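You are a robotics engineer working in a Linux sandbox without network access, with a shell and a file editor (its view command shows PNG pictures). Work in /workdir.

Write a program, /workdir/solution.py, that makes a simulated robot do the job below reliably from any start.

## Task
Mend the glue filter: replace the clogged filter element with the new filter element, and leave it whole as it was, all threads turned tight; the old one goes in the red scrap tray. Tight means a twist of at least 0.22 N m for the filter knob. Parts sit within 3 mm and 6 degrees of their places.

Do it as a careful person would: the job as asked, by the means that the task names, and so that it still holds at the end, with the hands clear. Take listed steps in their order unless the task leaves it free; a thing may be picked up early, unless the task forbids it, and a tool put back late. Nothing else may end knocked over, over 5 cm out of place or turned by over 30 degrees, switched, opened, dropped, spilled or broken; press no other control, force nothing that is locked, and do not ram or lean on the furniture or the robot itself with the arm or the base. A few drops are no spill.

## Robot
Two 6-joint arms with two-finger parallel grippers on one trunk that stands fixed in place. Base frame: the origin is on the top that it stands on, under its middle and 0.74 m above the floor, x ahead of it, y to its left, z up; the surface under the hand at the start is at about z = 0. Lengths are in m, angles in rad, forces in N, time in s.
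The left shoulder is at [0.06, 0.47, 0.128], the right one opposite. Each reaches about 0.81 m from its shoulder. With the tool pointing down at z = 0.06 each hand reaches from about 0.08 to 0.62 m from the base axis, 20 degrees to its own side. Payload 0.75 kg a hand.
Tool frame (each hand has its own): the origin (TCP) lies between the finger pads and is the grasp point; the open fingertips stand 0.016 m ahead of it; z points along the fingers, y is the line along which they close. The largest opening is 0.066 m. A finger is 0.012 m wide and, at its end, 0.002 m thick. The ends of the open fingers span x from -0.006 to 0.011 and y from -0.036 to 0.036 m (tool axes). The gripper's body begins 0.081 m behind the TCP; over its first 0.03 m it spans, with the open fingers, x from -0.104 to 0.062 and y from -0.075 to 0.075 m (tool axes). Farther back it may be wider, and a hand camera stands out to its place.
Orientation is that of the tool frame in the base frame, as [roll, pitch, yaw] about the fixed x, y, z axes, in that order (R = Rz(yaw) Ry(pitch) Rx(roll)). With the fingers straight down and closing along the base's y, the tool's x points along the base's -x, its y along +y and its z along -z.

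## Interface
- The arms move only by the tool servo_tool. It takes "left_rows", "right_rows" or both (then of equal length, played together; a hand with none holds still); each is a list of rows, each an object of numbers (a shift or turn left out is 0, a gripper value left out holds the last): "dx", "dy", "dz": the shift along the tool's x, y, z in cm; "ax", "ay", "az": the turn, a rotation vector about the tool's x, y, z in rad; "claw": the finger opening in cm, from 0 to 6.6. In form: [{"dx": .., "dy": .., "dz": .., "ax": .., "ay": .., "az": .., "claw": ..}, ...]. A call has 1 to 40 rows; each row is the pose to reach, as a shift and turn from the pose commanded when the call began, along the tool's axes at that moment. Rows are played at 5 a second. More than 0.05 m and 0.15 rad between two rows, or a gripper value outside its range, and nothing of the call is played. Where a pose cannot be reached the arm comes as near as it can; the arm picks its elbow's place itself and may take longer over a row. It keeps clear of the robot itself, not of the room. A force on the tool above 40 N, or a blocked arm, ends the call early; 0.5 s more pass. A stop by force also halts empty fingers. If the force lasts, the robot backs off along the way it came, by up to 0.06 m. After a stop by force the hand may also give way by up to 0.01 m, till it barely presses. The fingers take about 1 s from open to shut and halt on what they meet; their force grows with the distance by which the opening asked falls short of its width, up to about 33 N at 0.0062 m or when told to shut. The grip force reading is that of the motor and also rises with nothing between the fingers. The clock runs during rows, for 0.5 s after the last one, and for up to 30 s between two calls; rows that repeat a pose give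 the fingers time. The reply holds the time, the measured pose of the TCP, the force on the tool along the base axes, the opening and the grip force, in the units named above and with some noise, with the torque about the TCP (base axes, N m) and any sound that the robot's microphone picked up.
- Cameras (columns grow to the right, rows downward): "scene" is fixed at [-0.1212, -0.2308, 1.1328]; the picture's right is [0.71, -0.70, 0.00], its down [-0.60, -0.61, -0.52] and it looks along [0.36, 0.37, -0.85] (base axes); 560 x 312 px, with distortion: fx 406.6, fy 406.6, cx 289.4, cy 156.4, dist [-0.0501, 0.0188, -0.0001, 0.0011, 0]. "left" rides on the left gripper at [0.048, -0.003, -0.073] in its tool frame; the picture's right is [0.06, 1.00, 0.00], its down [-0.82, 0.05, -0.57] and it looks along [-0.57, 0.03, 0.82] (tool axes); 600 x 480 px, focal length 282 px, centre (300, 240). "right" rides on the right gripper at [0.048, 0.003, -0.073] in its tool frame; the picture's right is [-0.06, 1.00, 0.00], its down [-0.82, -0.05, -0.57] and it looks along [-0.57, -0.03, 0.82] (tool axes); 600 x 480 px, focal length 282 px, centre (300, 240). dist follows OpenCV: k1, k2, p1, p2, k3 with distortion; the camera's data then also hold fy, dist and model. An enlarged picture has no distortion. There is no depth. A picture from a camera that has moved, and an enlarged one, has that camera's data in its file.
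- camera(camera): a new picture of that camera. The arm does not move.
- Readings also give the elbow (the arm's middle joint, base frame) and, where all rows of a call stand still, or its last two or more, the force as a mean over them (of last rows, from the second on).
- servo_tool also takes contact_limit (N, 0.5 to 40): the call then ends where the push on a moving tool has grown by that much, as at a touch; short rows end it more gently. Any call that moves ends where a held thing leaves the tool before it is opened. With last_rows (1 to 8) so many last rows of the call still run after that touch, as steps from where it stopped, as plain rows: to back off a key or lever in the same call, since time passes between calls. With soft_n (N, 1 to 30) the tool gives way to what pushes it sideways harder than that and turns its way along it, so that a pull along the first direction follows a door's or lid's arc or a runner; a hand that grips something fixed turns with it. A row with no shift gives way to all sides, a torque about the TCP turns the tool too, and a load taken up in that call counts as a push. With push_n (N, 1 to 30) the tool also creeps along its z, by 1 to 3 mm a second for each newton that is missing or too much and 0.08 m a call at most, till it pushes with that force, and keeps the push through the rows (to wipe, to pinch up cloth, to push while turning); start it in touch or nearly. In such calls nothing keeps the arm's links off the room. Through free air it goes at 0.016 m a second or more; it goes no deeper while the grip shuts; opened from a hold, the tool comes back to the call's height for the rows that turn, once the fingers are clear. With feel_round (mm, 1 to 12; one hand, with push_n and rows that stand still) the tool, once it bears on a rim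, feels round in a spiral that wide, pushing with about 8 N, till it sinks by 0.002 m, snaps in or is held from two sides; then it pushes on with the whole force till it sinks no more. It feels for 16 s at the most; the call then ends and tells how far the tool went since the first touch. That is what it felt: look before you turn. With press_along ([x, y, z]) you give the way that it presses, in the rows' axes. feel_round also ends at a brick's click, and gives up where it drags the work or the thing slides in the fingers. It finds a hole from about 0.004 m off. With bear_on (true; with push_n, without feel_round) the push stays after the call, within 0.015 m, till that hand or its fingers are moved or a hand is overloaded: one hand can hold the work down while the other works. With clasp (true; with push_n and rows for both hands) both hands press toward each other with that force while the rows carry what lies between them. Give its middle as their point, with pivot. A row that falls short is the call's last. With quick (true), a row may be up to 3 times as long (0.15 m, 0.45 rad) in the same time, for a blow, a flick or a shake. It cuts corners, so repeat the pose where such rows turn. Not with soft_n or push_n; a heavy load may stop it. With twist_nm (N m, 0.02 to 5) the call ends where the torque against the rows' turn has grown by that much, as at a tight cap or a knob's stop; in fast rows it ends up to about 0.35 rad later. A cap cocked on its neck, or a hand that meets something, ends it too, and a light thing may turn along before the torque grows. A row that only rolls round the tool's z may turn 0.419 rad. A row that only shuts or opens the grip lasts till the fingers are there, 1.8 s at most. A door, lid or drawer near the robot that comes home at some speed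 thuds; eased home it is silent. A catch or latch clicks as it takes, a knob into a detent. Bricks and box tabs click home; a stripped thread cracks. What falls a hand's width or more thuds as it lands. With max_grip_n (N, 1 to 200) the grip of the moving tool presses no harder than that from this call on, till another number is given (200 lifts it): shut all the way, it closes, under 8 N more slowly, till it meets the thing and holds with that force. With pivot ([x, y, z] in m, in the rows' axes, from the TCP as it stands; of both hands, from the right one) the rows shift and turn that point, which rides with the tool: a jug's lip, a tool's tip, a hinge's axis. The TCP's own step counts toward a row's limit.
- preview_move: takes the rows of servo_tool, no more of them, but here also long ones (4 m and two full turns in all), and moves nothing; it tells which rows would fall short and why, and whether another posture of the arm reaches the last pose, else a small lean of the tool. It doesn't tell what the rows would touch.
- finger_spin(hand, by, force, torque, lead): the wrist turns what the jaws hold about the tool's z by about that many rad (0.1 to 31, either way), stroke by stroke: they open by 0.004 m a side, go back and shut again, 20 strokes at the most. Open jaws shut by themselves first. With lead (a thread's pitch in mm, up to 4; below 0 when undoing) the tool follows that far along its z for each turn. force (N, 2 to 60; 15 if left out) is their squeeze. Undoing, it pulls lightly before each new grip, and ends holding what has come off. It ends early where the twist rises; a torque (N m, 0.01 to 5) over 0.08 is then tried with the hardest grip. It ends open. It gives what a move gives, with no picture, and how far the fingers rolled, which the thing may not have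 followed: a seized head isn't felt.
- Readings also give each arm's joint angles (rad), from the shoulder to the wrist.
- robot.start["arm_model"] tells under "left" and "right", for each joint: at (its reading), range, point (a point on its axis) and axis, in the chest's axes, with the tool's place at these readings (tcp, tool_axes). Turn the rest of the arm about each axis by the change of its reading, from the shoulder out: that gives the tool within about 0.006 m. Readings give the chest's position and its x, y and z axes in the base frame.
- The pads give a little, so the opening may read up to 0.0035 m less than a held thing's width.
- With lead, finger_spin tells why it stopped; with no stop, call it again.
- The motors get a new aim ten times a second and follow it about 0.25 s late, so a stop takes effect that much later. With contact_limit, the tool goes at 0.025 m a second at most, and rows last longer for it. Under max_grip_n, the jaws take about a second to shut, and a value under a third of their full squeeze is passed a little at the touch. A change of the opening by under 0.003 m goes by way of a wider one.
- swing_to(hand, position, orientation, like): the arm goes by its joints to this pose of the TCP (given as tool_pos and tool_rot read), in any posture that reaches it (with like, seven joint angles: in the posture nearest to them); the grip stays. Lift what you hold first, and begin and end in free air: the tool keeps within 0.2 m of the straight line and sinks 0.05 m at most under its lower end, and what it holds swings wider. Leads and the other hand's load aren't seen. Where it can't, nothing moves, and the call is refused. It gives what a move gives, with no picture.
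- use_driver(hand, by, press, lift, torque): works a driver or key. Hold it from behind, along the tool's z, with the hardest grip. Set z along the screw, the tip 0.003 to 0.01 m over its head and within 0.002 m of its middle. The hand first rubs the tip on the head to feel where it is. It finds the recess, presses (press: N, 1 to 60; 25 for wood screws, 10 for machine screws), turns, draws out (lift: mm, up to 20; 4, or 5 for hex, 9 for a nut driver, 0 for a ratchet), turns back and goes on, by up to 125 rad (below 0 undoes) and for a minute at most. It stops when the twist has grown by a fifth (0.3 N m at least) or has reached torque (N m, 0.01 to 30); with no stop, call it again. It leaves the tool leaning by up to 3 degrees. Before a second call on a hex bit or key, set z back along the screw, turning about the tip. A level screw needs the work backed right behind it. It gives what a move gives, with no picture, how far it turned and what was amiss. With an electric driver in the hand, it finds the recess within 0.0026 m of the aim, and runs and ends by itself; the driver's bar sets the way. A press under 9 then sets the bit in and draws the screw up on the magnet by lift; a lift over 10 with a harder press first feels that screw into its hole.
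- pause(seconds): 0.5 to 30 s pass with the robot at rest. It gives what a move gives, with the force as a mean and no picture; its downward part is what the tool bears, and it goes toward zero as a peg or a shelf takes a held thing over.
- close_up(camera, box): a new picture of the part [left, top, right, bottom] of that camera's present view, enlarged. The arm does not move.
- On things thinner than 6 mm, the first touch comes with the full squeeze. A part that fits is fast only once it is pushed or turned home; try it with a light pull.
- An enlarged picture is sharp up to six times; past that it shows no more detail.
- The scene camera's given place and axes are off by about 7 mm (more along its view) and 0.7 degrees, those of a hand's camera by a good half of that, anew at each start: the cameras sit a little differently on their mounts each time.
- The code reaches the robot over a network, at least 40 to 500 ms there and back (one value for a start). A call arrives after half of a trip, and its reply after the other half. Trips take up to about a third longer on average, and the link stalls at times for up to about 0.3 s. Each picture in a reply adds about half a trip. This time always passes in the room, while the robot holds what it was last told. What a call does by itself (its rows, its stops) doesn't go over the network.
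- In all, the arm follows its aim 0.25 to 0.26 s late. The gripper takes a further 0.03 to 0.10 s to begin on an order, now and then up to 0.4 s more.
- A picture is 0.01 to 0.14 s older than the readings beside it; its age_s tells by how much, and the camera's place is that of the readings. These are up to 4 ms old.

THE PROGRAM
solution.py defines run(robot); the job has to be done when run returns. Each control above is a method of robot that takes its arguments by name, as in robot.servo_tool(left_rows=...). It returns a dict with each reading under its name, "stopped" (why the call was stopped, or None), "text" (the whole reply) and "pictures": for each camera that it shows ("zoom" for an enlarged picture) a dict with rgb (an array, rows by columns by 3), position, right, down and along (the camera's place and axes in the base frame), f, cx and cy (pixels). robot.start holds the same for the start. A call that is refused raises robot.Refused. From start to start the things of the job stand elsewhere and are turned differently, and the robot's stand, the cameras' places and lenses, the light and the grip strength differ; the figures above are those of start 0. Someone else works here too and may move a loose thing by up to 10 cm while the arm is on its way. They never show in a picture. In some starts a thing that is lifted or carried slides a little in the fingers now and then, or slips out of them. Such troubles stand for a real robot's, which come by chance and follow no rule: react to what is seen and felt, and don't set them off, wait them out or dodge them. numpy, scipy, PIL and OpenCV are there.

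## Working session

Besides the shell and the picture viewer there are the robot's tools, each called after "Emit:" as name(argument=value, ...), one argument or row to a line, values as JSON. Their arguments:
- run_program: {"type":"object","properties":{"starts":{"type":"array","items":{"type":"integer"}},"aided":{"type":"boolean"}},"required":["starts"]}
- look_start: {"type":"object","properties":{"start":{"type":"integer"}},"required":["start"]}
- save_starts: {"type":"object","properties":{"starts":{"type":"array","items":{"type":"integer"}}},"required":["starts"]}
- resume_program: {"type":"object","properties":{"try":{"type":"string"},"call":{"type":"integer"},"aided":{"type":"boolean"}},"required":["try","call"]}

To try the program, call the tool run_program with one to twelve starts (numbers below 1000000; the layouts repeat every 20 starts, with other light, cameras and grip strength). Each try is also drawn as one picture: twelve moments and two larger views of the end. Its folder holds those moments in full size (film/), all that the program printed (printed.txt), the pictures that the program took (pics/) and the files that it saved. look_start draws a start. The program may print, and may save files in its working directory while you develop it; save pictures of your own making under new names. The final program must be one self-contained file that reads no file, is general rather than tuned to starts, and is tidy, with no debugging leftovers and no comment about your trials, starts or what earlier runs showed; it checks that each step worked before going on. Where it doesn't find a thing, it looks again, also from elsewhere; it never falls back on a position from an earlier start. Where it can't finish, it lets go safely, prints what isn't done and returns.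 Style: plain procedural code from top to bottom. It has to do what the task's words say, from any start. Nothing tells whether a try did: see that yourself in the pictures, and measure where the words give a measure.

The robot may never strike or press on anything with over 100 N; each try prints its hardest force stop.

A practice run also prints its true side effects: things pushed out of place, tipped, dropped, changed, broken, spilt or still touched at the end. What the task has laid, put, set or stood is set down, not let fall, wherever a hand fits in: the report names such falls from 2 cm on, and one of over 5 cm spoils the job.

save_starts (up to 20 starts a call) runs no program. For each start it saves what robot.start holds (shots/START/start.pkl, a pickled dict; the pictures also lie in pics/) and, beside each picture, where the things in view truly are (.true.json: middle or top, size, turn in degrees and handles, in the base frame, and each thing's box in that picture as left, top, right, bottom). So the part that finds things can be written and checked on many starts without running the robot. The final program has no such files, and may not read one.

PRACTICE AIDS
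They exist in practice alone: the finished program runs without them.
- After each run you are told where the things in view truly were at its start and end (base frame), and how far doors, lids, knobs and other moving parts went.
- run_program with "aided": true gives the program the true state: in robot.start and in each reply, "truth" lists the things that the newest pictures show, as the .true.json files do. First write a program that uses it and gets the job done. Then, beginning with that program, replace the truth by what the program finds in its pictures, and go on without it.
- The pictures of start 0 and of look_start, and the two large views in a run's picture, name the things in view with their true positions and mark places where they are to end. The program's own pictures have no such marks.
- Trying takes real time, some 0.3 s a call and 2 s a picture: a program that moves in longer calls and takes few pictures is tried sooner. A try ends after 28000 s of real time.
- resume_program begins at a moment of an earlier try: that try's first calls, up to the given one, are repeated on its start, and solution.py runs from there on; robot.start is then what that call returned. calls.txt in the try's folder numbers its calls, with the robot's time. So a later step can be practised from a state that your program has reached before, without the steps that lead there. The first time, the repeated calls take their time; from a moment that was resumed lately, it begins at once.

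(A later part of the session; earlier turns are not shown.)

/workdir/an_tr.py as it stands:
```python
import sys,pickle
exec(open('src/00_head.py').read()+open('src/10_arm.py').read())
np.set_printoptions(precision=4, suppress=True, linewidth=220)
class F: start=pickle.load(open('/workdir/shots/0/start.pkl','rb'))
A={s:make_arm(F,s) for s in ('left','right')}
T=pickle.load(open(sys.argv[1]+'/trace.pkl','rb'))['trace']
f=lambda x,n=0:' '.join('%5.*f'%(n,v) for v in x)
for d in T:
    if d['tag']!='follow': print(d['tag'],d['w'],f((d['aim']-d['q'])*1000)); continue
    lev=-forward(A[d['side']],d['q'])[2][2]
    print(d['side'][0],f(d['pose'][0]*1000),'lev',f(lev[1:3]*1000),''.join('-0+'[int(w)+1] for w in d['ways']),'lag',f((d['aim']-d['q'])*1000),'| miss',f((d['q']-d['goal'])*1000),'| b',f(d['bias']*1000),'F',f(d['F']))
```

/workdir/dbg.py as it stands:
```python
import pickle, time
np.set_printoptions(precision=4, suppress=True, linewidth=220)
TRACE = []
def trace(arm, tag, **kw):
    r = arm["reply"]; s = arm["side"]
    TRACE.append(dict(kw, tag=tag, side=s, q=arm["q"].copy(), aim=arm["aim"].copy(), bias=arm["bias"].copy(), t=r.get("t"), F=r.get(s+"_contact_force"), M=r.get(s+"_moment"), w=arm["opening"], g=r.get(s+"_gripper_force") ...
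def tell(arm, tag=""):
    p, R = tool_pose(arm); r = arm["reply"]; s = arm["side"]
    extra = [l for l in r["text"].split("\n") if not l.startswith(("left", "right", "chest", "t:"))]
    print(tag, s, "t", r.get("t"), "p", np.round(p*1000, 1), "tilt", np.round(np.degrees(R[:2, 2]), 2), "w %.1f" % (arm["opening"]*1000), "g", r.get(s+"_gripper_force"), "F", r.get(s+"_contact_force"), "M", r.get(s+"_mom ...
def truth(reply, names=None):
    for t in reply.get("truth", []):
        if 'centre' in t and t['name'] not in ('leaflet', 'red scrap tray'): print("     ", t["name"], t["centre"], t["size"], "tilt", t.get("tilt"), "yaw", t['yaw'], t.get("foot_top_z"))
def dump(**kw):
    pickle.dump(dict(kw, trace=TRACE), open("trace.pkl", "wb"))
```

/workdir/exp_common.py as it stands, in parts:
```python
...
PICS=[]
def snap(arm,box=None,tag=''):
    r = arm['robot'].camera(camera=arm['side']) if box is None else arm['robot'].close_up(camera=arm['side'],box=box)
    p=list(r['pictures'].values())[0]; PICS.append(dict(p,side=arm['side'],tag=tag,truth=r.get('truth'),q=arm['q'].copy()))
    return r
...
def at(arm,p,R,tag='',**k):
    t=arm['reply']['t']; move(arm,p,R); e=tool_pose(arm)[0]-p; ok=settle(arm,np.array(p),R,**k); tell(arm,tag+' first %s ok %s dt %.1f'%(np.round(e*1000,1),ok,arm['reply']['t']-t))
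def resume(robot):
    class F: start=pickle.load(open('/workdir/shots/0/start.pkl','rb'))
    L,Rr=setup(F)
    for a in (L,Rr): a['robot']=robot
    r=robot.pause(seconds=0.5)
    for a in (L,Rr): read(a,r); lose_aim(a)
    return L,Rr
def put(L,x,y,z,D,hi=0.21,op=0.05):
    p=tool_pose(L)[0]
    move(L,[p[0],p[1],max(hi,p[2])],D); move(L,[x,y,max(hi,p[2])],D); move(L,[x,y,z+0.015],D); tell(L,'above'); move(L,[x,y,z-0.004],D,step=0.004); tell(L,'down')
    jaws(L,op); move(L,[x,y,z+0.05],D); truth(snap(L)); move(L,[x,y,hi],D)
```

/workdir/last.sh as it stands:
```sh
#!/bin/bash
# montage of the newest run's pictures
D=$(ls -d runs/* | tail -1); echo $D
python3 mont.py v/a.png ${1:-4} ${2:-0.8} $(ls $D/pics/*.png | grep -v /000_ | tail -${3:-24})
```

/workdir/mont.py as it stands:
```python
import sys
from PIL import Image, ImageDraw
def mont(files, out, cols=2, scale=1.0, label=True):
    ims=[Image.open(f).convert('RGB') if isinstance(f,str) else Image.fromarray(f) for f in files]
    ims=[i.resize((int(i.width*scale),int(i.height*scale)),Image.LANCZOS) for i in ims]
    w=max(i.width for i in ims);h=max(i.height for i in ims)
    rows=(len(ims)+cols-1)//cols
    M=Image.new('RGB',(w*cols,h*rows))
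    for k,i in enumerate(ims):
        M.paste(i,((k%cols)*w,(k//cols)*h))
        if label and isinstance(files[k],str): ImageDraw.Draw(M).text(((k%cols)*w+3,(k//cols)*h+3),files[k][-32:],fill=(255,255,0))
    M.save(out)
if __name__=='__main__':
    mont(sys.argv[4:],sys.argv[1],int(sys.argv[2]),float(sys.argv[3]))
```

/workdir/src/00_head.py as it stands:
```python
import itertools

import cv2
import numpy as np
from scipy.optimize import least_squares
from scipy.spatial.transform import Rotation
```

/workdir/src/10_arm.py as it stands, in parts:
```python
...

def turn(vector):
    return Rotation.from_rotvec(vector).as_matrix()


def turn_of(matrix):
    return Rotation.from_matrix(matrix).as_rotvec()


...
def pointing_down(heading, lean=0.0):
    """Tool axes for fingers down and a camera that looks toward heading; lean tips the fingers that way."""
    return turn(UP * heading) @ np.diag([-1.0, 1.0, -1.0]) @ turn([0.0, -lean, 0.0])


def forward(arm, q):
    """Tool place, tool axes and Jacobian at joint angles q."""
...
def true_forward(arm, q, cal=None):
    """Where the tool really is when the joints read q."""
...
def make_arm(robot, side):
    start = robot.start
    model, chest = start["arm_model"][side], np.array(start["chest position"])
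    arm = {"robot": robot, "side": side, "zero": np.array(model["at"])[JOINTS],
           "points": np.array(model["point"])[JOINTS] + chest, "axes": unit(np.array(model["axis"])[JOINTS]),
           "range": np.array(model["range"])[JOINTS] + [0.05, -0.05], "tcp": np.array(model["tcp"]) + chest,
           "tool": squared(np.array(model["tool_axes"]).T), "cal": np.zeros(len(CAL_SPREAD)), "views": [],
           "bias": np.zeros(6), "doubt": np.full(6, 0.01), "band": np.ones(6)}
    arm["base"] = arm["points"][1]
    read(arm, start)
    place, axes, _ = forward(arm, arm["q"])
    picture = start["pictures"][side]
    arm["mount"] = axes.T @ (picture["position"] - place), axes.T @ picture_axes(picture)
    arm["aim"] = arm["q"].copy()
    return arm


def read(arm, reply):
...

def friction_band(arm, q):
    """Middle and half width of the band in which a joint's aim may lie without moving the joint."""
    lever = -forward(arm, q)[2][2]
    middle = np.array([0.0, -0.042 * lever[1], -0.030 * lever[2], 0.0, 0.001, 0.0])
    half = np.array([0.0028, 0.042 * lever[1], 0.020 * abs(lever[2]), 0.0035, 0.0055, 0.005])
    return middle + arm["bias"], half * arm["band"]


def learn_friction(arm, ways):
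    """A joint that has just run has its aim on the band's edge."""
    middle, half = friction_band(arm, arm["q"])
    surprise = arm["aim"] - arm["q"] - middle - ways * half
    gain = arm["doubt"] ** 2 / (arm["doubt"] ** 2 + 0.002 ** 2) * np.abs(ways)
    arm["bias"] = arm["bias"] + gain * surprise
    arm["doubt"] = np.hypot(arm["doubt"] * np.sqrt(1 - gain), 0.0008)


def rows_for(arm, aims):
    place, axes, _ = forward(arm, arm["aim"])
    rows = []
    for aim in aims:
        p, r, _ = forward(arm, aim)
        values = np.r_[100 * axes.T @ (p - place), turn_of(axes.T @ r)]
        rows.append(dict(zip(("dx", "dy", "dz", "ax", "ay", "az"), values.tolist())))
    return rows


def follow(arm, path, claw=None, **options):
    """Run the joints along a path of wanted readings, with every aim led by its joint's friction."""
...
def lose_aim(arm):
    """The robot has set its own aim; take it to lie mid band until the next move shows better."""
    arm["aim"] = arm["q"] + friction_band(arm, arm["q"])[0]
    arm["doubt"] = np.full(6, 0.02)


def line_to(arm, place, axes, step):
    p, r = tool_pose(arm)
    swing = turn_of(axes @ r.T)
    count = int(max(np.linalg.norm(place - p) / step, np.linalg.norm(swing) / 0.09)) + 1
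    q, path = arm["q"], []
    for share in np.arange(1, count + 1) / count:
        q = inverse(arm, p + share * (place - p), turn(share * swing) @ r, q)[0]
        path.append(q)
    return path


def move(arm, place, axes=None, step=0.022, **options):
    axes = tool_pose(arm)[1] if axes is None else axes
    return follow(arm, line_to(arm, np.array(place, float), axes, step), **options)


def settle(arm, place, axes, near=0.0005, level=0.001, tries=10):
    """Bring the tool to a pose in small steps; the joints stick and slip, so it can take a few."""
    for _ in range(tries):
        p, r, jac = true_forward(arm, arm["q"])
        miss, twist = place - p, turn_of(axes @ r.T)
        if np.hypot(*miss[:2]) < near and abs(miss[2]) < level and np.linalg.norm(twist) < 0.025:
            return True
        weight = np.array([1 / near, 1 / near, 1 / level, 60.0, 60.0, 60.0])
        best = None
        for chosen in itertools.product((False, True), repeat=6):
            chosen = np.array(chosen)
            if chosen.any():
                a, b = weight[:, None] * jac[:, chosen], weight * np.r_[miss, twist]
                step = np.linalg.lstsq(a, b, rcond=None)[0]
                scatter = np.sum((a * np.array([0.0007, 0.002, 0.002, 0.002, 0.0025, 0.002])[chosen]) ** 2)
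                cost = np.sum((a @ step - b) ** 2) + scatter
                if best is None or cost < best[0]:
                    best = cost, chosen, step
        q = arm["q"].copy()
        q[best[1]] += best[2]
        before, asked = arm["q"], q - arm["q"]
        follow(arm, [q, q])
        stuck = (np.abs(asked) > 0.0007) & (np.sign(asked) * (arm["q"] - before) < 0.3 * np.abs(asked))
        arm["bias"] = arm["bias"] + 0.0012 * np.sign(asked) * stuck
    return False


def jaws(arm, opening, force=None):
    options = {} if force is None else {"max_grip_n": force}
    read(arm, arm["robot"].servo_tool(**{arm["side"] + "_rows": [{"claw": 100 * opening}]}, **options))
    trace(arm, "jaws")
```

```bash
cd /workdir; python3 - <<'EOF'
s=open('src/10_arm.py').read()
a=s.index('def friction_band'); b=s.index('def rows_for')
s=s[:a]+'''def friction_band(arm, q):
    """Middle and half width of the band in which a joint's aim may lie without moving the joint."""
    lever = -forward(arm, q)[2][2]
    middle = np.array([0.0, 0.005 - 0.05 * lever[1], -0.031 * lever[2], 0.0, 0.001, 0.0])
    half = np.array([0.0026, 0.005 + 0.03 * abs(lever[1]), 0.024 * abs(lever[2]), 0.003, 0.005, 0.0045])
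    return middle + arm["friction"][:, 0], half + arm["friction"][:, 1]


def learn_friction(arm, ways):
    """A joint that has just run has its aim on the band's edge: a Kalman step on middle and width."""
    middle, half = friction_band(arm, arm["q"])
    surprise = arm["aim"] - arm["q"] - middle - ways * half
    for j in np.flatnonzero(ways):
        doubt, row = arm["doubt"][j] + np.diag([0.0006, 0.0002]) ** 2, np.array([1.0, ways[j]])
        gain = doubt @ row / (row @ doubt @ row + JOINT_SCATTER[j] ** 2)
        arm["friction"][j] += gain * surprise[j]
        arm["doubt"][j] = doubt - np.outer(gain, row @ doubt)


'''+s[b:]
s=s.replace('''"bias": np.zeros(6), "doubt": np.full(6, 0.01), "band": np.ones(6)}''','''"friction": np.zeros((6, 2)), "doubt": np.tile(np.diag([0.02, 0.0015]) ** 2, (6, 1, 1))}''')
s=s.replace('''arm["doubt"] = np.full(6, 0.02)''','''arm["doubt"][:, 0, 0] += 0.02 ** 2''')
s=s.replace('''

def turn(vector):''','''JOINT_SCATTER = np.array([0.001, 0.0025, 0.0025, 0.002, 0.0025, 0.002])


def turn(vector):''',1)
s=s.replace('''    return path

''','''    return path + [q]

''',1)
a=s.index('def settle'); b=s.index('def jaws')
s=s[:a]+'''def settle(arm, place, axes, near=0.0005, level=0.001, tries=10):
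    """Bring the tool to a pose with as few joints as will do; they stick and slip, so it can take a few goes."""
    weight = np.array([1 / near, 1 / near, 1 / level, 50.0, 50.0, 50.0])
    for left in range(tries, -1, -1):
        p, r, jac = true_forward(arm, arm["q"])
        miss = weight * np.r_[place - p, turn_of(axes @ r.T)]
        if max(np.hypot(*miss[:2]), abs(miss[2]), np.linalg.norm(miss[3:])) < 1.0:
            return True
        if not left:
            return False
        choices = []
        for chosen in map(np.array, itertools.product((False, True), repeat=6)):
            if chosen.any():
                a, step = weight[:, None] * jac[:, chosen], np.zeros(6)
                step[chosen] = np.linalg.lstsq(a, miss, rcond=None)[0]
                cost = np.sum((a @ step[chosen] - miss) ** 2) + 0.4 * np.sum((a * JOINT_SCATTER[chosen]) ** 2)
                choices.append((cost, step))
        step = min(choices, key=lambda choice: choice[0])[1]
        goal = arm["q"] + step
        run_up = np.sign(step) * np.maximum(np.abs(step), RUN_UP)
        follow(arm, [goal - share * run_up for share in (1.0, 1.0, 0.5, 0.0, 0.0)])


'''+s[b:]
s=s.replace('''0.0025, 0.002])
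''','''0.0025, 0.002])
RUN_UP = np.array([0.003, 0.007, 0.010, 0.012, 0.013, 0.012])
''',1)
open('src/10_arm.py','w').write(s)
s=open('dbg.py').read().replace('arm["bias"].copy()','arm["friction"].copy()'); open('dbg.py','w').write(s)
s=open('an_tr.py').read().replace("f(d['bias']*1000)","f(d['bias'].T.ravel()*1000)"); open('an_tr.py','w').write(s)
EOF
cat src/00_head.py src/10_arm.py dbg.py exp_common.py > solution.py; cat >> solution.py <<'EOF'
def run(robot):
    L,Rr=resume(robot)
    D=pointing_down(-1.38); X,Y=0.148,0.02
    move(Rr,[0.15,-0.125,0.10],pointing_down(1.57,0.85)); tell(Rr)
    move(L,[X,Y+0.03,0.23],D); move(L,[X,Y,0.19],D)
    for name,z,op,spot,zt in (('disc',0.1325,0.04,(0.04,0.20),0.111),('gasket',0.120,0.052,(0.10,0.28),0.103),('old',0.097,0.052,(0.248,0.3),0.039)):
        jaws(L,op)
        at(L,[X,Y,z+0.03],D,name);at(L,[X,Y,z],D,name); snap(L,[200,120,400,280]); jaws(L,0,12); tell(L,'grip'); snap(L,[200,120,400,280]); truth(snap(Rr,[240,180,360,276]))
        move(L,[X,Y,0.165+z-zt],D,step=0.005); tell(L); snap(L,[200,120,400,280]); truth(snap(Rr,[225,180,375,340]))
        put(L,*spot,z-zt+0.004,D,hi=0.23,op=op)
        move(L,[X,Y,0.2],D); snap(L,[200,60,400,220])
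    snap(Rr,[200,100,400,320])
    dump(pics=PICS)
EOF
```

```text
(no output)
```

Emit:
resume_program(
  try="009_start0",
  call=118,
  aided=true,
)

```text
start 0: the program ran to its end; ended at 651 s after 87 calls; force stops 0; side effects: none; picture: runs/010_start0/film.png
truly, at the start (base frame, m): new filter element middle [0.262, 0.026, 0.03], turned -3.0 degrees; filter housing middle [0.148, 0.02, 0.087], turned -90.0 degrees; filter knob middle [0.148, 0.02, 0.155], turned -90.0 degrees; red scrap tray top [0.248, 0.3, 0.004], turned -90.0 degrees; red scrap tray middle [0.248, 0.3, 0.018], turned -90.0 degrees
truly, at the end (base frame, m): new filter element middle [0.262, 0.026, 0.03], turned -3.0 degrees; element gasket middle [0.099, 0.276, 0.004], turned -94.0 degrees; end disc middle [0.039, 0.197, 0.007], turned -90.0 degrees; filter housing middle [0.241, 0.148, 0.052], turned -90.0 degrees; fibre washer middle [0.17, 0.167, 0.003], turned -95.0 degrees; filter knob middle [0.09, 0.195, 0.012], turned 87.0 degrees; clogged filter element middle [0.249, 0.3, 0.034], turned -154.0 degrees; leaflet middle [0.435, -0.025, 0.133], turned -90.0 degrees; red scrap tray middle [0.248, 0.3, 0.018], turned -90.0 degrees
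.5] ok True dt 1.2 left t 623.0 p [148.   19.8  96.5] tilt [0.13 0.09] w 52.4 g 0.0 F [0.1, -1.4, 2.6] M [0.17, 0.03, -0.01] None []
grip left t 625.8 p [147.8  20.5  93.8] tilt [0.14 0.1 ] w 31.5 g 10.0 F [-0.8, 2.1, 3.5] M [0.06, 0.06, -0.02] None []
      new filter element [0.262, 0.026, 0.03] [0.034, 0.034, 0.06] tilt 0 yaw -3.0 [0.0, 0.06]
      element gasket [0.099, 0.276, 0.004] [0.034, 0.034, 0.008] tilt 0 yaw -94.0 [0.0, 0.008]
      filter housing [0.241, 0.148, 0.052] [0.054, 0.054, 0.104] tilt 0 yaw -90.0 [0.0, 0.104]
      fibre washer [0.17, 0.167, 0.003] [0.024, 0.024, 0.005] tilt 0 yaw -95.0 [0.0, 0.005]
      filter knob [0.09, 0.195, 0.012] [0.036, 0.036, 0.023] tilt 0 yaw 87.0 [0.0, 0.023]
      clogged filter element [0.147, 0.02, 0.073] [0.034, 0.034, 0.06] tilt 0 yaw -154.0 [0.043, 0.103]
 left t 632.3 p [148.2  19.2 222.9] tilt [0.   0.02] w 31.5 g 9.3 F [-1.9, 6.3, -4.1] M [-0.17, -0.02, 0.02] None []
      new filter element [0.262, 0.026, 0.03] [0.034, 0.034, 0.06] tilt 0 yaw -3.0 [0.0, 0.06]
      element gasket [0.099, 0.276, 0.004] [0.034, 0.034, 0.008] tilt 0 yaw -94.0 [0.0, 0.008]
      end disc [0.039, 0.197, 0.007] [0.036, 0.036, 0.014] tilt 0 yaw -90.0 [0.0, 0.014]
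      filter housing [0.241, 0.148, 0.052] [0.054, 0.054, 0.104] tilt 0 yaw -90.0 [0.0, 0.104]
      fibre washer [0.17, 0.167, 0.003] [0.024, 0.024, 0.005] tilt 0 yaw -95.0 [0.0, 0.005]
      filter knob [0.09, 0.195, 0.012] [0.036, 0.036, 0.023] tilt 0 yaw 87.0 [0.0, 0.023]
      clogged filter element [0.148, 0.02, 0.197] [0.034, 0.034, 0.06] tilt 2 yaw -154.0 [0.167, 0.228]
above left t 639.9 p [247.5 300.   78.2] tilt [0.29 0.01] w 31.5 g 9.8 F [0.0, -0.5, 1.5] M [0.07, 0.15, 0.01] None []
down left t 642.0 p [248.6 300.6  60.3] tilt [ 0.65 -0.02] w 31.5 g 9.2 F [-0.2, 2.5, 10.6] M [0.14, 0.23, 0.03] None []
      new filter element [0.262, 0.026, 0.03] [0.034, 0.034, 0.06] tilt 0 yaw -3.0 [0.0, 0.06]
      element gasket [0.099, 0.276, 0.004] [0.034, 0.034, 0.008] tilt 0 yaw -94.0 [0.0, 0.008]
      end disc [0.039, 0.197, 0.007] [0.036, 0.036, 0.014] tilt 0 yaw -90.0 [0.0, 0.014]
      filter housing [0.241, 0.148, 0.052] [0.054, 0.054, 0.104] tilt 0 yaw -90.0 [0.0, 0.104]
      fibre washer [0.17, 0.167, 0.003] [0.024, 0.024, 0.005] tilt 0 yaw -95.0 [0.0, 0.005]
      filter knob [0.09, 0.195, 0.012] [0.036, 0.036, 0.023] tilt 0 yaw 87.0 [0.0, 0.023]
      clogged filter element [0.249, 0.3, 0.034] [0.034, 0.034, 0.06] tilt 0 yaw -154.0 [0.004, 0.064]
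```

```bash
cd /workdir; ./last.sh 5 0.66 22; tail -2 $(ls -d runs/* | tail -1)/calls.txt; cat $(ls -d runs/* | tail -1)/printed.txt | grep -v "new filter\|knob\|washer\|housing"
```

```text
runs/010_start0
204 650.7 s close_up
205 650.9 s close_up
 right t 523.1 p [ 149.9 -124.8   99.6] tilt [-0.24 43.02] w 66.0 g 0.0 F [1.3, 4.4, -1.9] M [-0.04, -0.05, -0.1] None []
disc first [ 1.4 -0.7 -1.7] ok True dt 16.3 left t 543.4 p [148.   20.2 162.3] tilt [ 0.32 -0.1 ] w 40.0 g 0.0 F [-0.1, 2.9, -0.2] M [0.12, 0.01, -0.04] None []
disc first [ 2.3 -0.5  1.4] ok True dt 14.5 left t 557.9 p [148.   20.1 132.6] tilt [ 0.26 -0.29] w 40.0 g 0.0 F [-0.6, 1.8, 0.3] M [-0.06, 0.06, 0.01] None []
grip left t 560.6 p [148.4  20.4 132.3] tilt [ 0.23 -0.12] w 19.1 g 9.8 F [0.0, 1.2, 4.3] M [0.08, -0.02, 0.01] None []
      element gasket [0.148, 0.02, 0.107] [0.034, 0.034, 0.008] tilt 0 yaw -90.0 [0.103, 0.111]
      end disc [0.148, 0.02, 0.118] [0.036, 0.036, 0.014] tilt 0 yaw -90.0 [0.111, 0.125]
      clogged filter element [0.148, 0.02, 0.073] [0.034, 0.034, 0.06] tilt 0 yaw -90.0 [0.043, 0.103]
 left t 564.2 p [147.1  19.7 185.3] tilt [-0.03  0.12] w 19.1 g 9.7 F [0.6, -0.1, -3.4] M [-0.18, -0.05, 0.02] None []
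      element gasket [0.148, 0.02, 0.107] [0.034, 0.034, 0.008] tilt 0 yaw -90.0 [0.103, 0.111]
      end disc [0.147, 0.02, 0.171] [0.036, 0.036, 0.014] tilt 0 yaw -90.0 [0.164, 0.178]
      clogged filter element [0.148, 0.02, 0.073] [0.034, 0.034, 0.06] tilt 0 yaw -90.0 [0.043, 0.103]
above left t 571.6 p [ 39.2 198.6  40.9] tilt [-0.01 -0.13] w 19.1 g 9.3 F [0.1, -0.3, 2.7] M [0.14, -0.01, 0.03] None []
down left t 573.5 p [ 39.6 198.6  21.5] tilt [-0.1  -0.29] w 19.1 g 9.6 F [0.5, 0.3, 1.1] M [0.03, 0.04, 0.0] None []
      element gasket [0.148, 0.02, 0.107] [0.034, 0.034, 0.008] tilt 0 yaw -90.0 [0.103, 0.111]
      end disc [0.039, 0.197, 0.007] [0.036, 0.036, 0.014] tilt 0 yaw -90.0 [0.0, 0.014]
      clogged filter element [0.148, 0.02, 0.073] [0.034, 0.034, 0.06] tilt 0 yaw -90.0 [0.043, 0.103]
gasket first [0.3 0.4 0. ] ok True dt 1.4 left t 584.5 p [148.3  20.4 150. ] tilt [0.05 0.13] w 52.0 g 0.0 F [0.3, -0.7, 1.3] M [0.17, -0.02, 0.01] None []
gasket first [ 0.3  0.3 -0.3] ok True dt 1.3 left t 585.8 p [148.3  20.3 119.7] tilt [0.09 0.08] w 52.0 g 0.0 F [0.9, -0.9, 2.3] M [0.16, 0.0, -0.01] None []
grip left t 588.3 p [147.7  20.4 117.4] tilt [-0.19  0.03] w 32.9 g 9.9 F [-0.5, 1.3, 4.2] M [0.09, 0.05, 0.02] None []
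      element gasket [0.147, 0.02, 0.107] [0.034, 0.034, 0.008] tilt 0 yaw -90.0 [0.103, 0.111]
      end disc [0.039, 0.197, 0.007] [0.036, 0.036, 0.014] tilt 0 yaw -90.0 [0.0, 0.014]
      clogged filter element [0.147, 0.02, 0.073] [0.034, 0.034, 0.06] tilt 0 yaw -90.0 [0.043, 0.103]
 left t 592.2 p [147.7  20.1 181.8] tilt [0.01 0.24] w 32.9 g 9.9 F [0.1, -1.2, -3.0] M [-0.15, -0.01, -0.02] None []
      element gasket [0.148, 0.02, 0.172] [0.034, 0.034, 0.008] tilt 0 yaw -90.0 [0.167, 0.176]
      end disc [0.039, 0.197, 0.007] [0.036, 0.036, 0.014] tilt 0 yaw -90.0 [0.0, 0.014]
      clogged filter element [0.148, 0.02, 0.138] [0.034, 0.034, 0.06] tilt 0 yaw -90.0 [0.107, 0.168]
above left t 600.1 p [ 99.3 279.5  36.9] tilt [ 0.18 -0.03] w 32.4 g 9.6 F [0.0, -0.6, 1.8] M [0.16, 0.02, 0.03] None []
down left t 601.9 p [ 98.9 278.8  17.4] tilt [ 0.06 -0.44] w 32.4 g 9.5 F [0.1, 0.4, 7.5] M [0.25, 0.02, 0.0] None []
      element gasket [0.099, 0.276, 0.004] [0.034, 0.034, 0.008] tilt 0 yaw -94.0 [0.0, 0.008]
      end disc [0.039, 0.197, 0.007] [0.036, 0.036, 0.014] tilt 0 yaw -90.0 [0.0, 0.014]
      clogged filter element [0.148, 0.02, 0.073] [0.034, 0.034, 0.06] tilt 0 yaw -154.0 [0.043, 0.103]
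old first [ 1.  -0.  -0.6] ok True dt 10.1 left t 621.8 p [147.7  20.  127.8] tilt [-0.05 -0.19] w 52.4 g 0.0 F [0.9, -2.5, -1.6] M [-0.06, -0.06, -0.03] None []
old first [-0.  -0.2 -0.5] ok True dt 1.2 left t 623.0 p [148.   19.8  96.5] tilt [0.13 0.09] w 52.4 g 0.0 F [0.1, -1.4, 2.6] M [0.17, 0.03, -0.01] None []
grip left t 625.8 p [147.8  20.5  93.8] tilt [0.14 0.1 ] w 31.5 g 10.0 F [-0.8, 2.1, 3.5] M [0.06, 0.06, -0.02] None []
      element gasket [0.099, 0.276, 0.004] [0.034, 0.034, 0.008] tilt 0 yaw -94.0 [0.0, 0.008]
      clogged filter element [0.147, 0.02, 0.073] [0.034, 0.034, 0.06] tilt 0 yaw -154.0 [0.043, 0.103]
 left t 632.3 p [148.2  19.2 222.9] tilt [0.   0.02] w 31.5 g 9.3 F [-1.9, 6.3, -4.1] M [-0.17, -0.02, 0.02] None []
      element gasket [0.099, 0.276, 0.004] [0.034, 0.034, 0.008] tilt 0 yaw -94.0 [0.0, 0.008]
      end disc [0.039, 0.197, 0.007] [0.036, 0.036, 0.014] tilt 0 yaw -90.0 [0.0, 0.014]
      clogged filter element [0.148, 0.02, 0.197] [0.034, 0.034, 0.06] tilt 2 yaw -154.0 [0.167, 0.228]
above left t 639.9 p [247.5 300.   78.2] tilt [0.29 0.01] w 31.5 g 9.8 F [0.0, -0.5, 1.5] M [0.07, 0.15, 0.01] None []
down left t 642.0 p [248.6 300.6  60.3] tilt [ 0.65 -0.02] w 31.5 g 9.2 F [-0.2, 2.5, 10.6] M [0.14, 0.23, 0.03] None []
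      element gasket [0.099, 0.276, 0.004] [0.034, 0.034, 0.008] tilt 0 yaw -94.0 [0.0, 0.008]
      end disc [0.039, 0.197, 0.007] [0.036, 0.036, 0.014] tilt 0 yaw -90.0 [0.0, 0.014]
      clogged filter element [0.249, 0.3, 0.034] [0.034, 0.034, 0.06] tilt 0 yaw -154.0 [0.004, 0.064]
```

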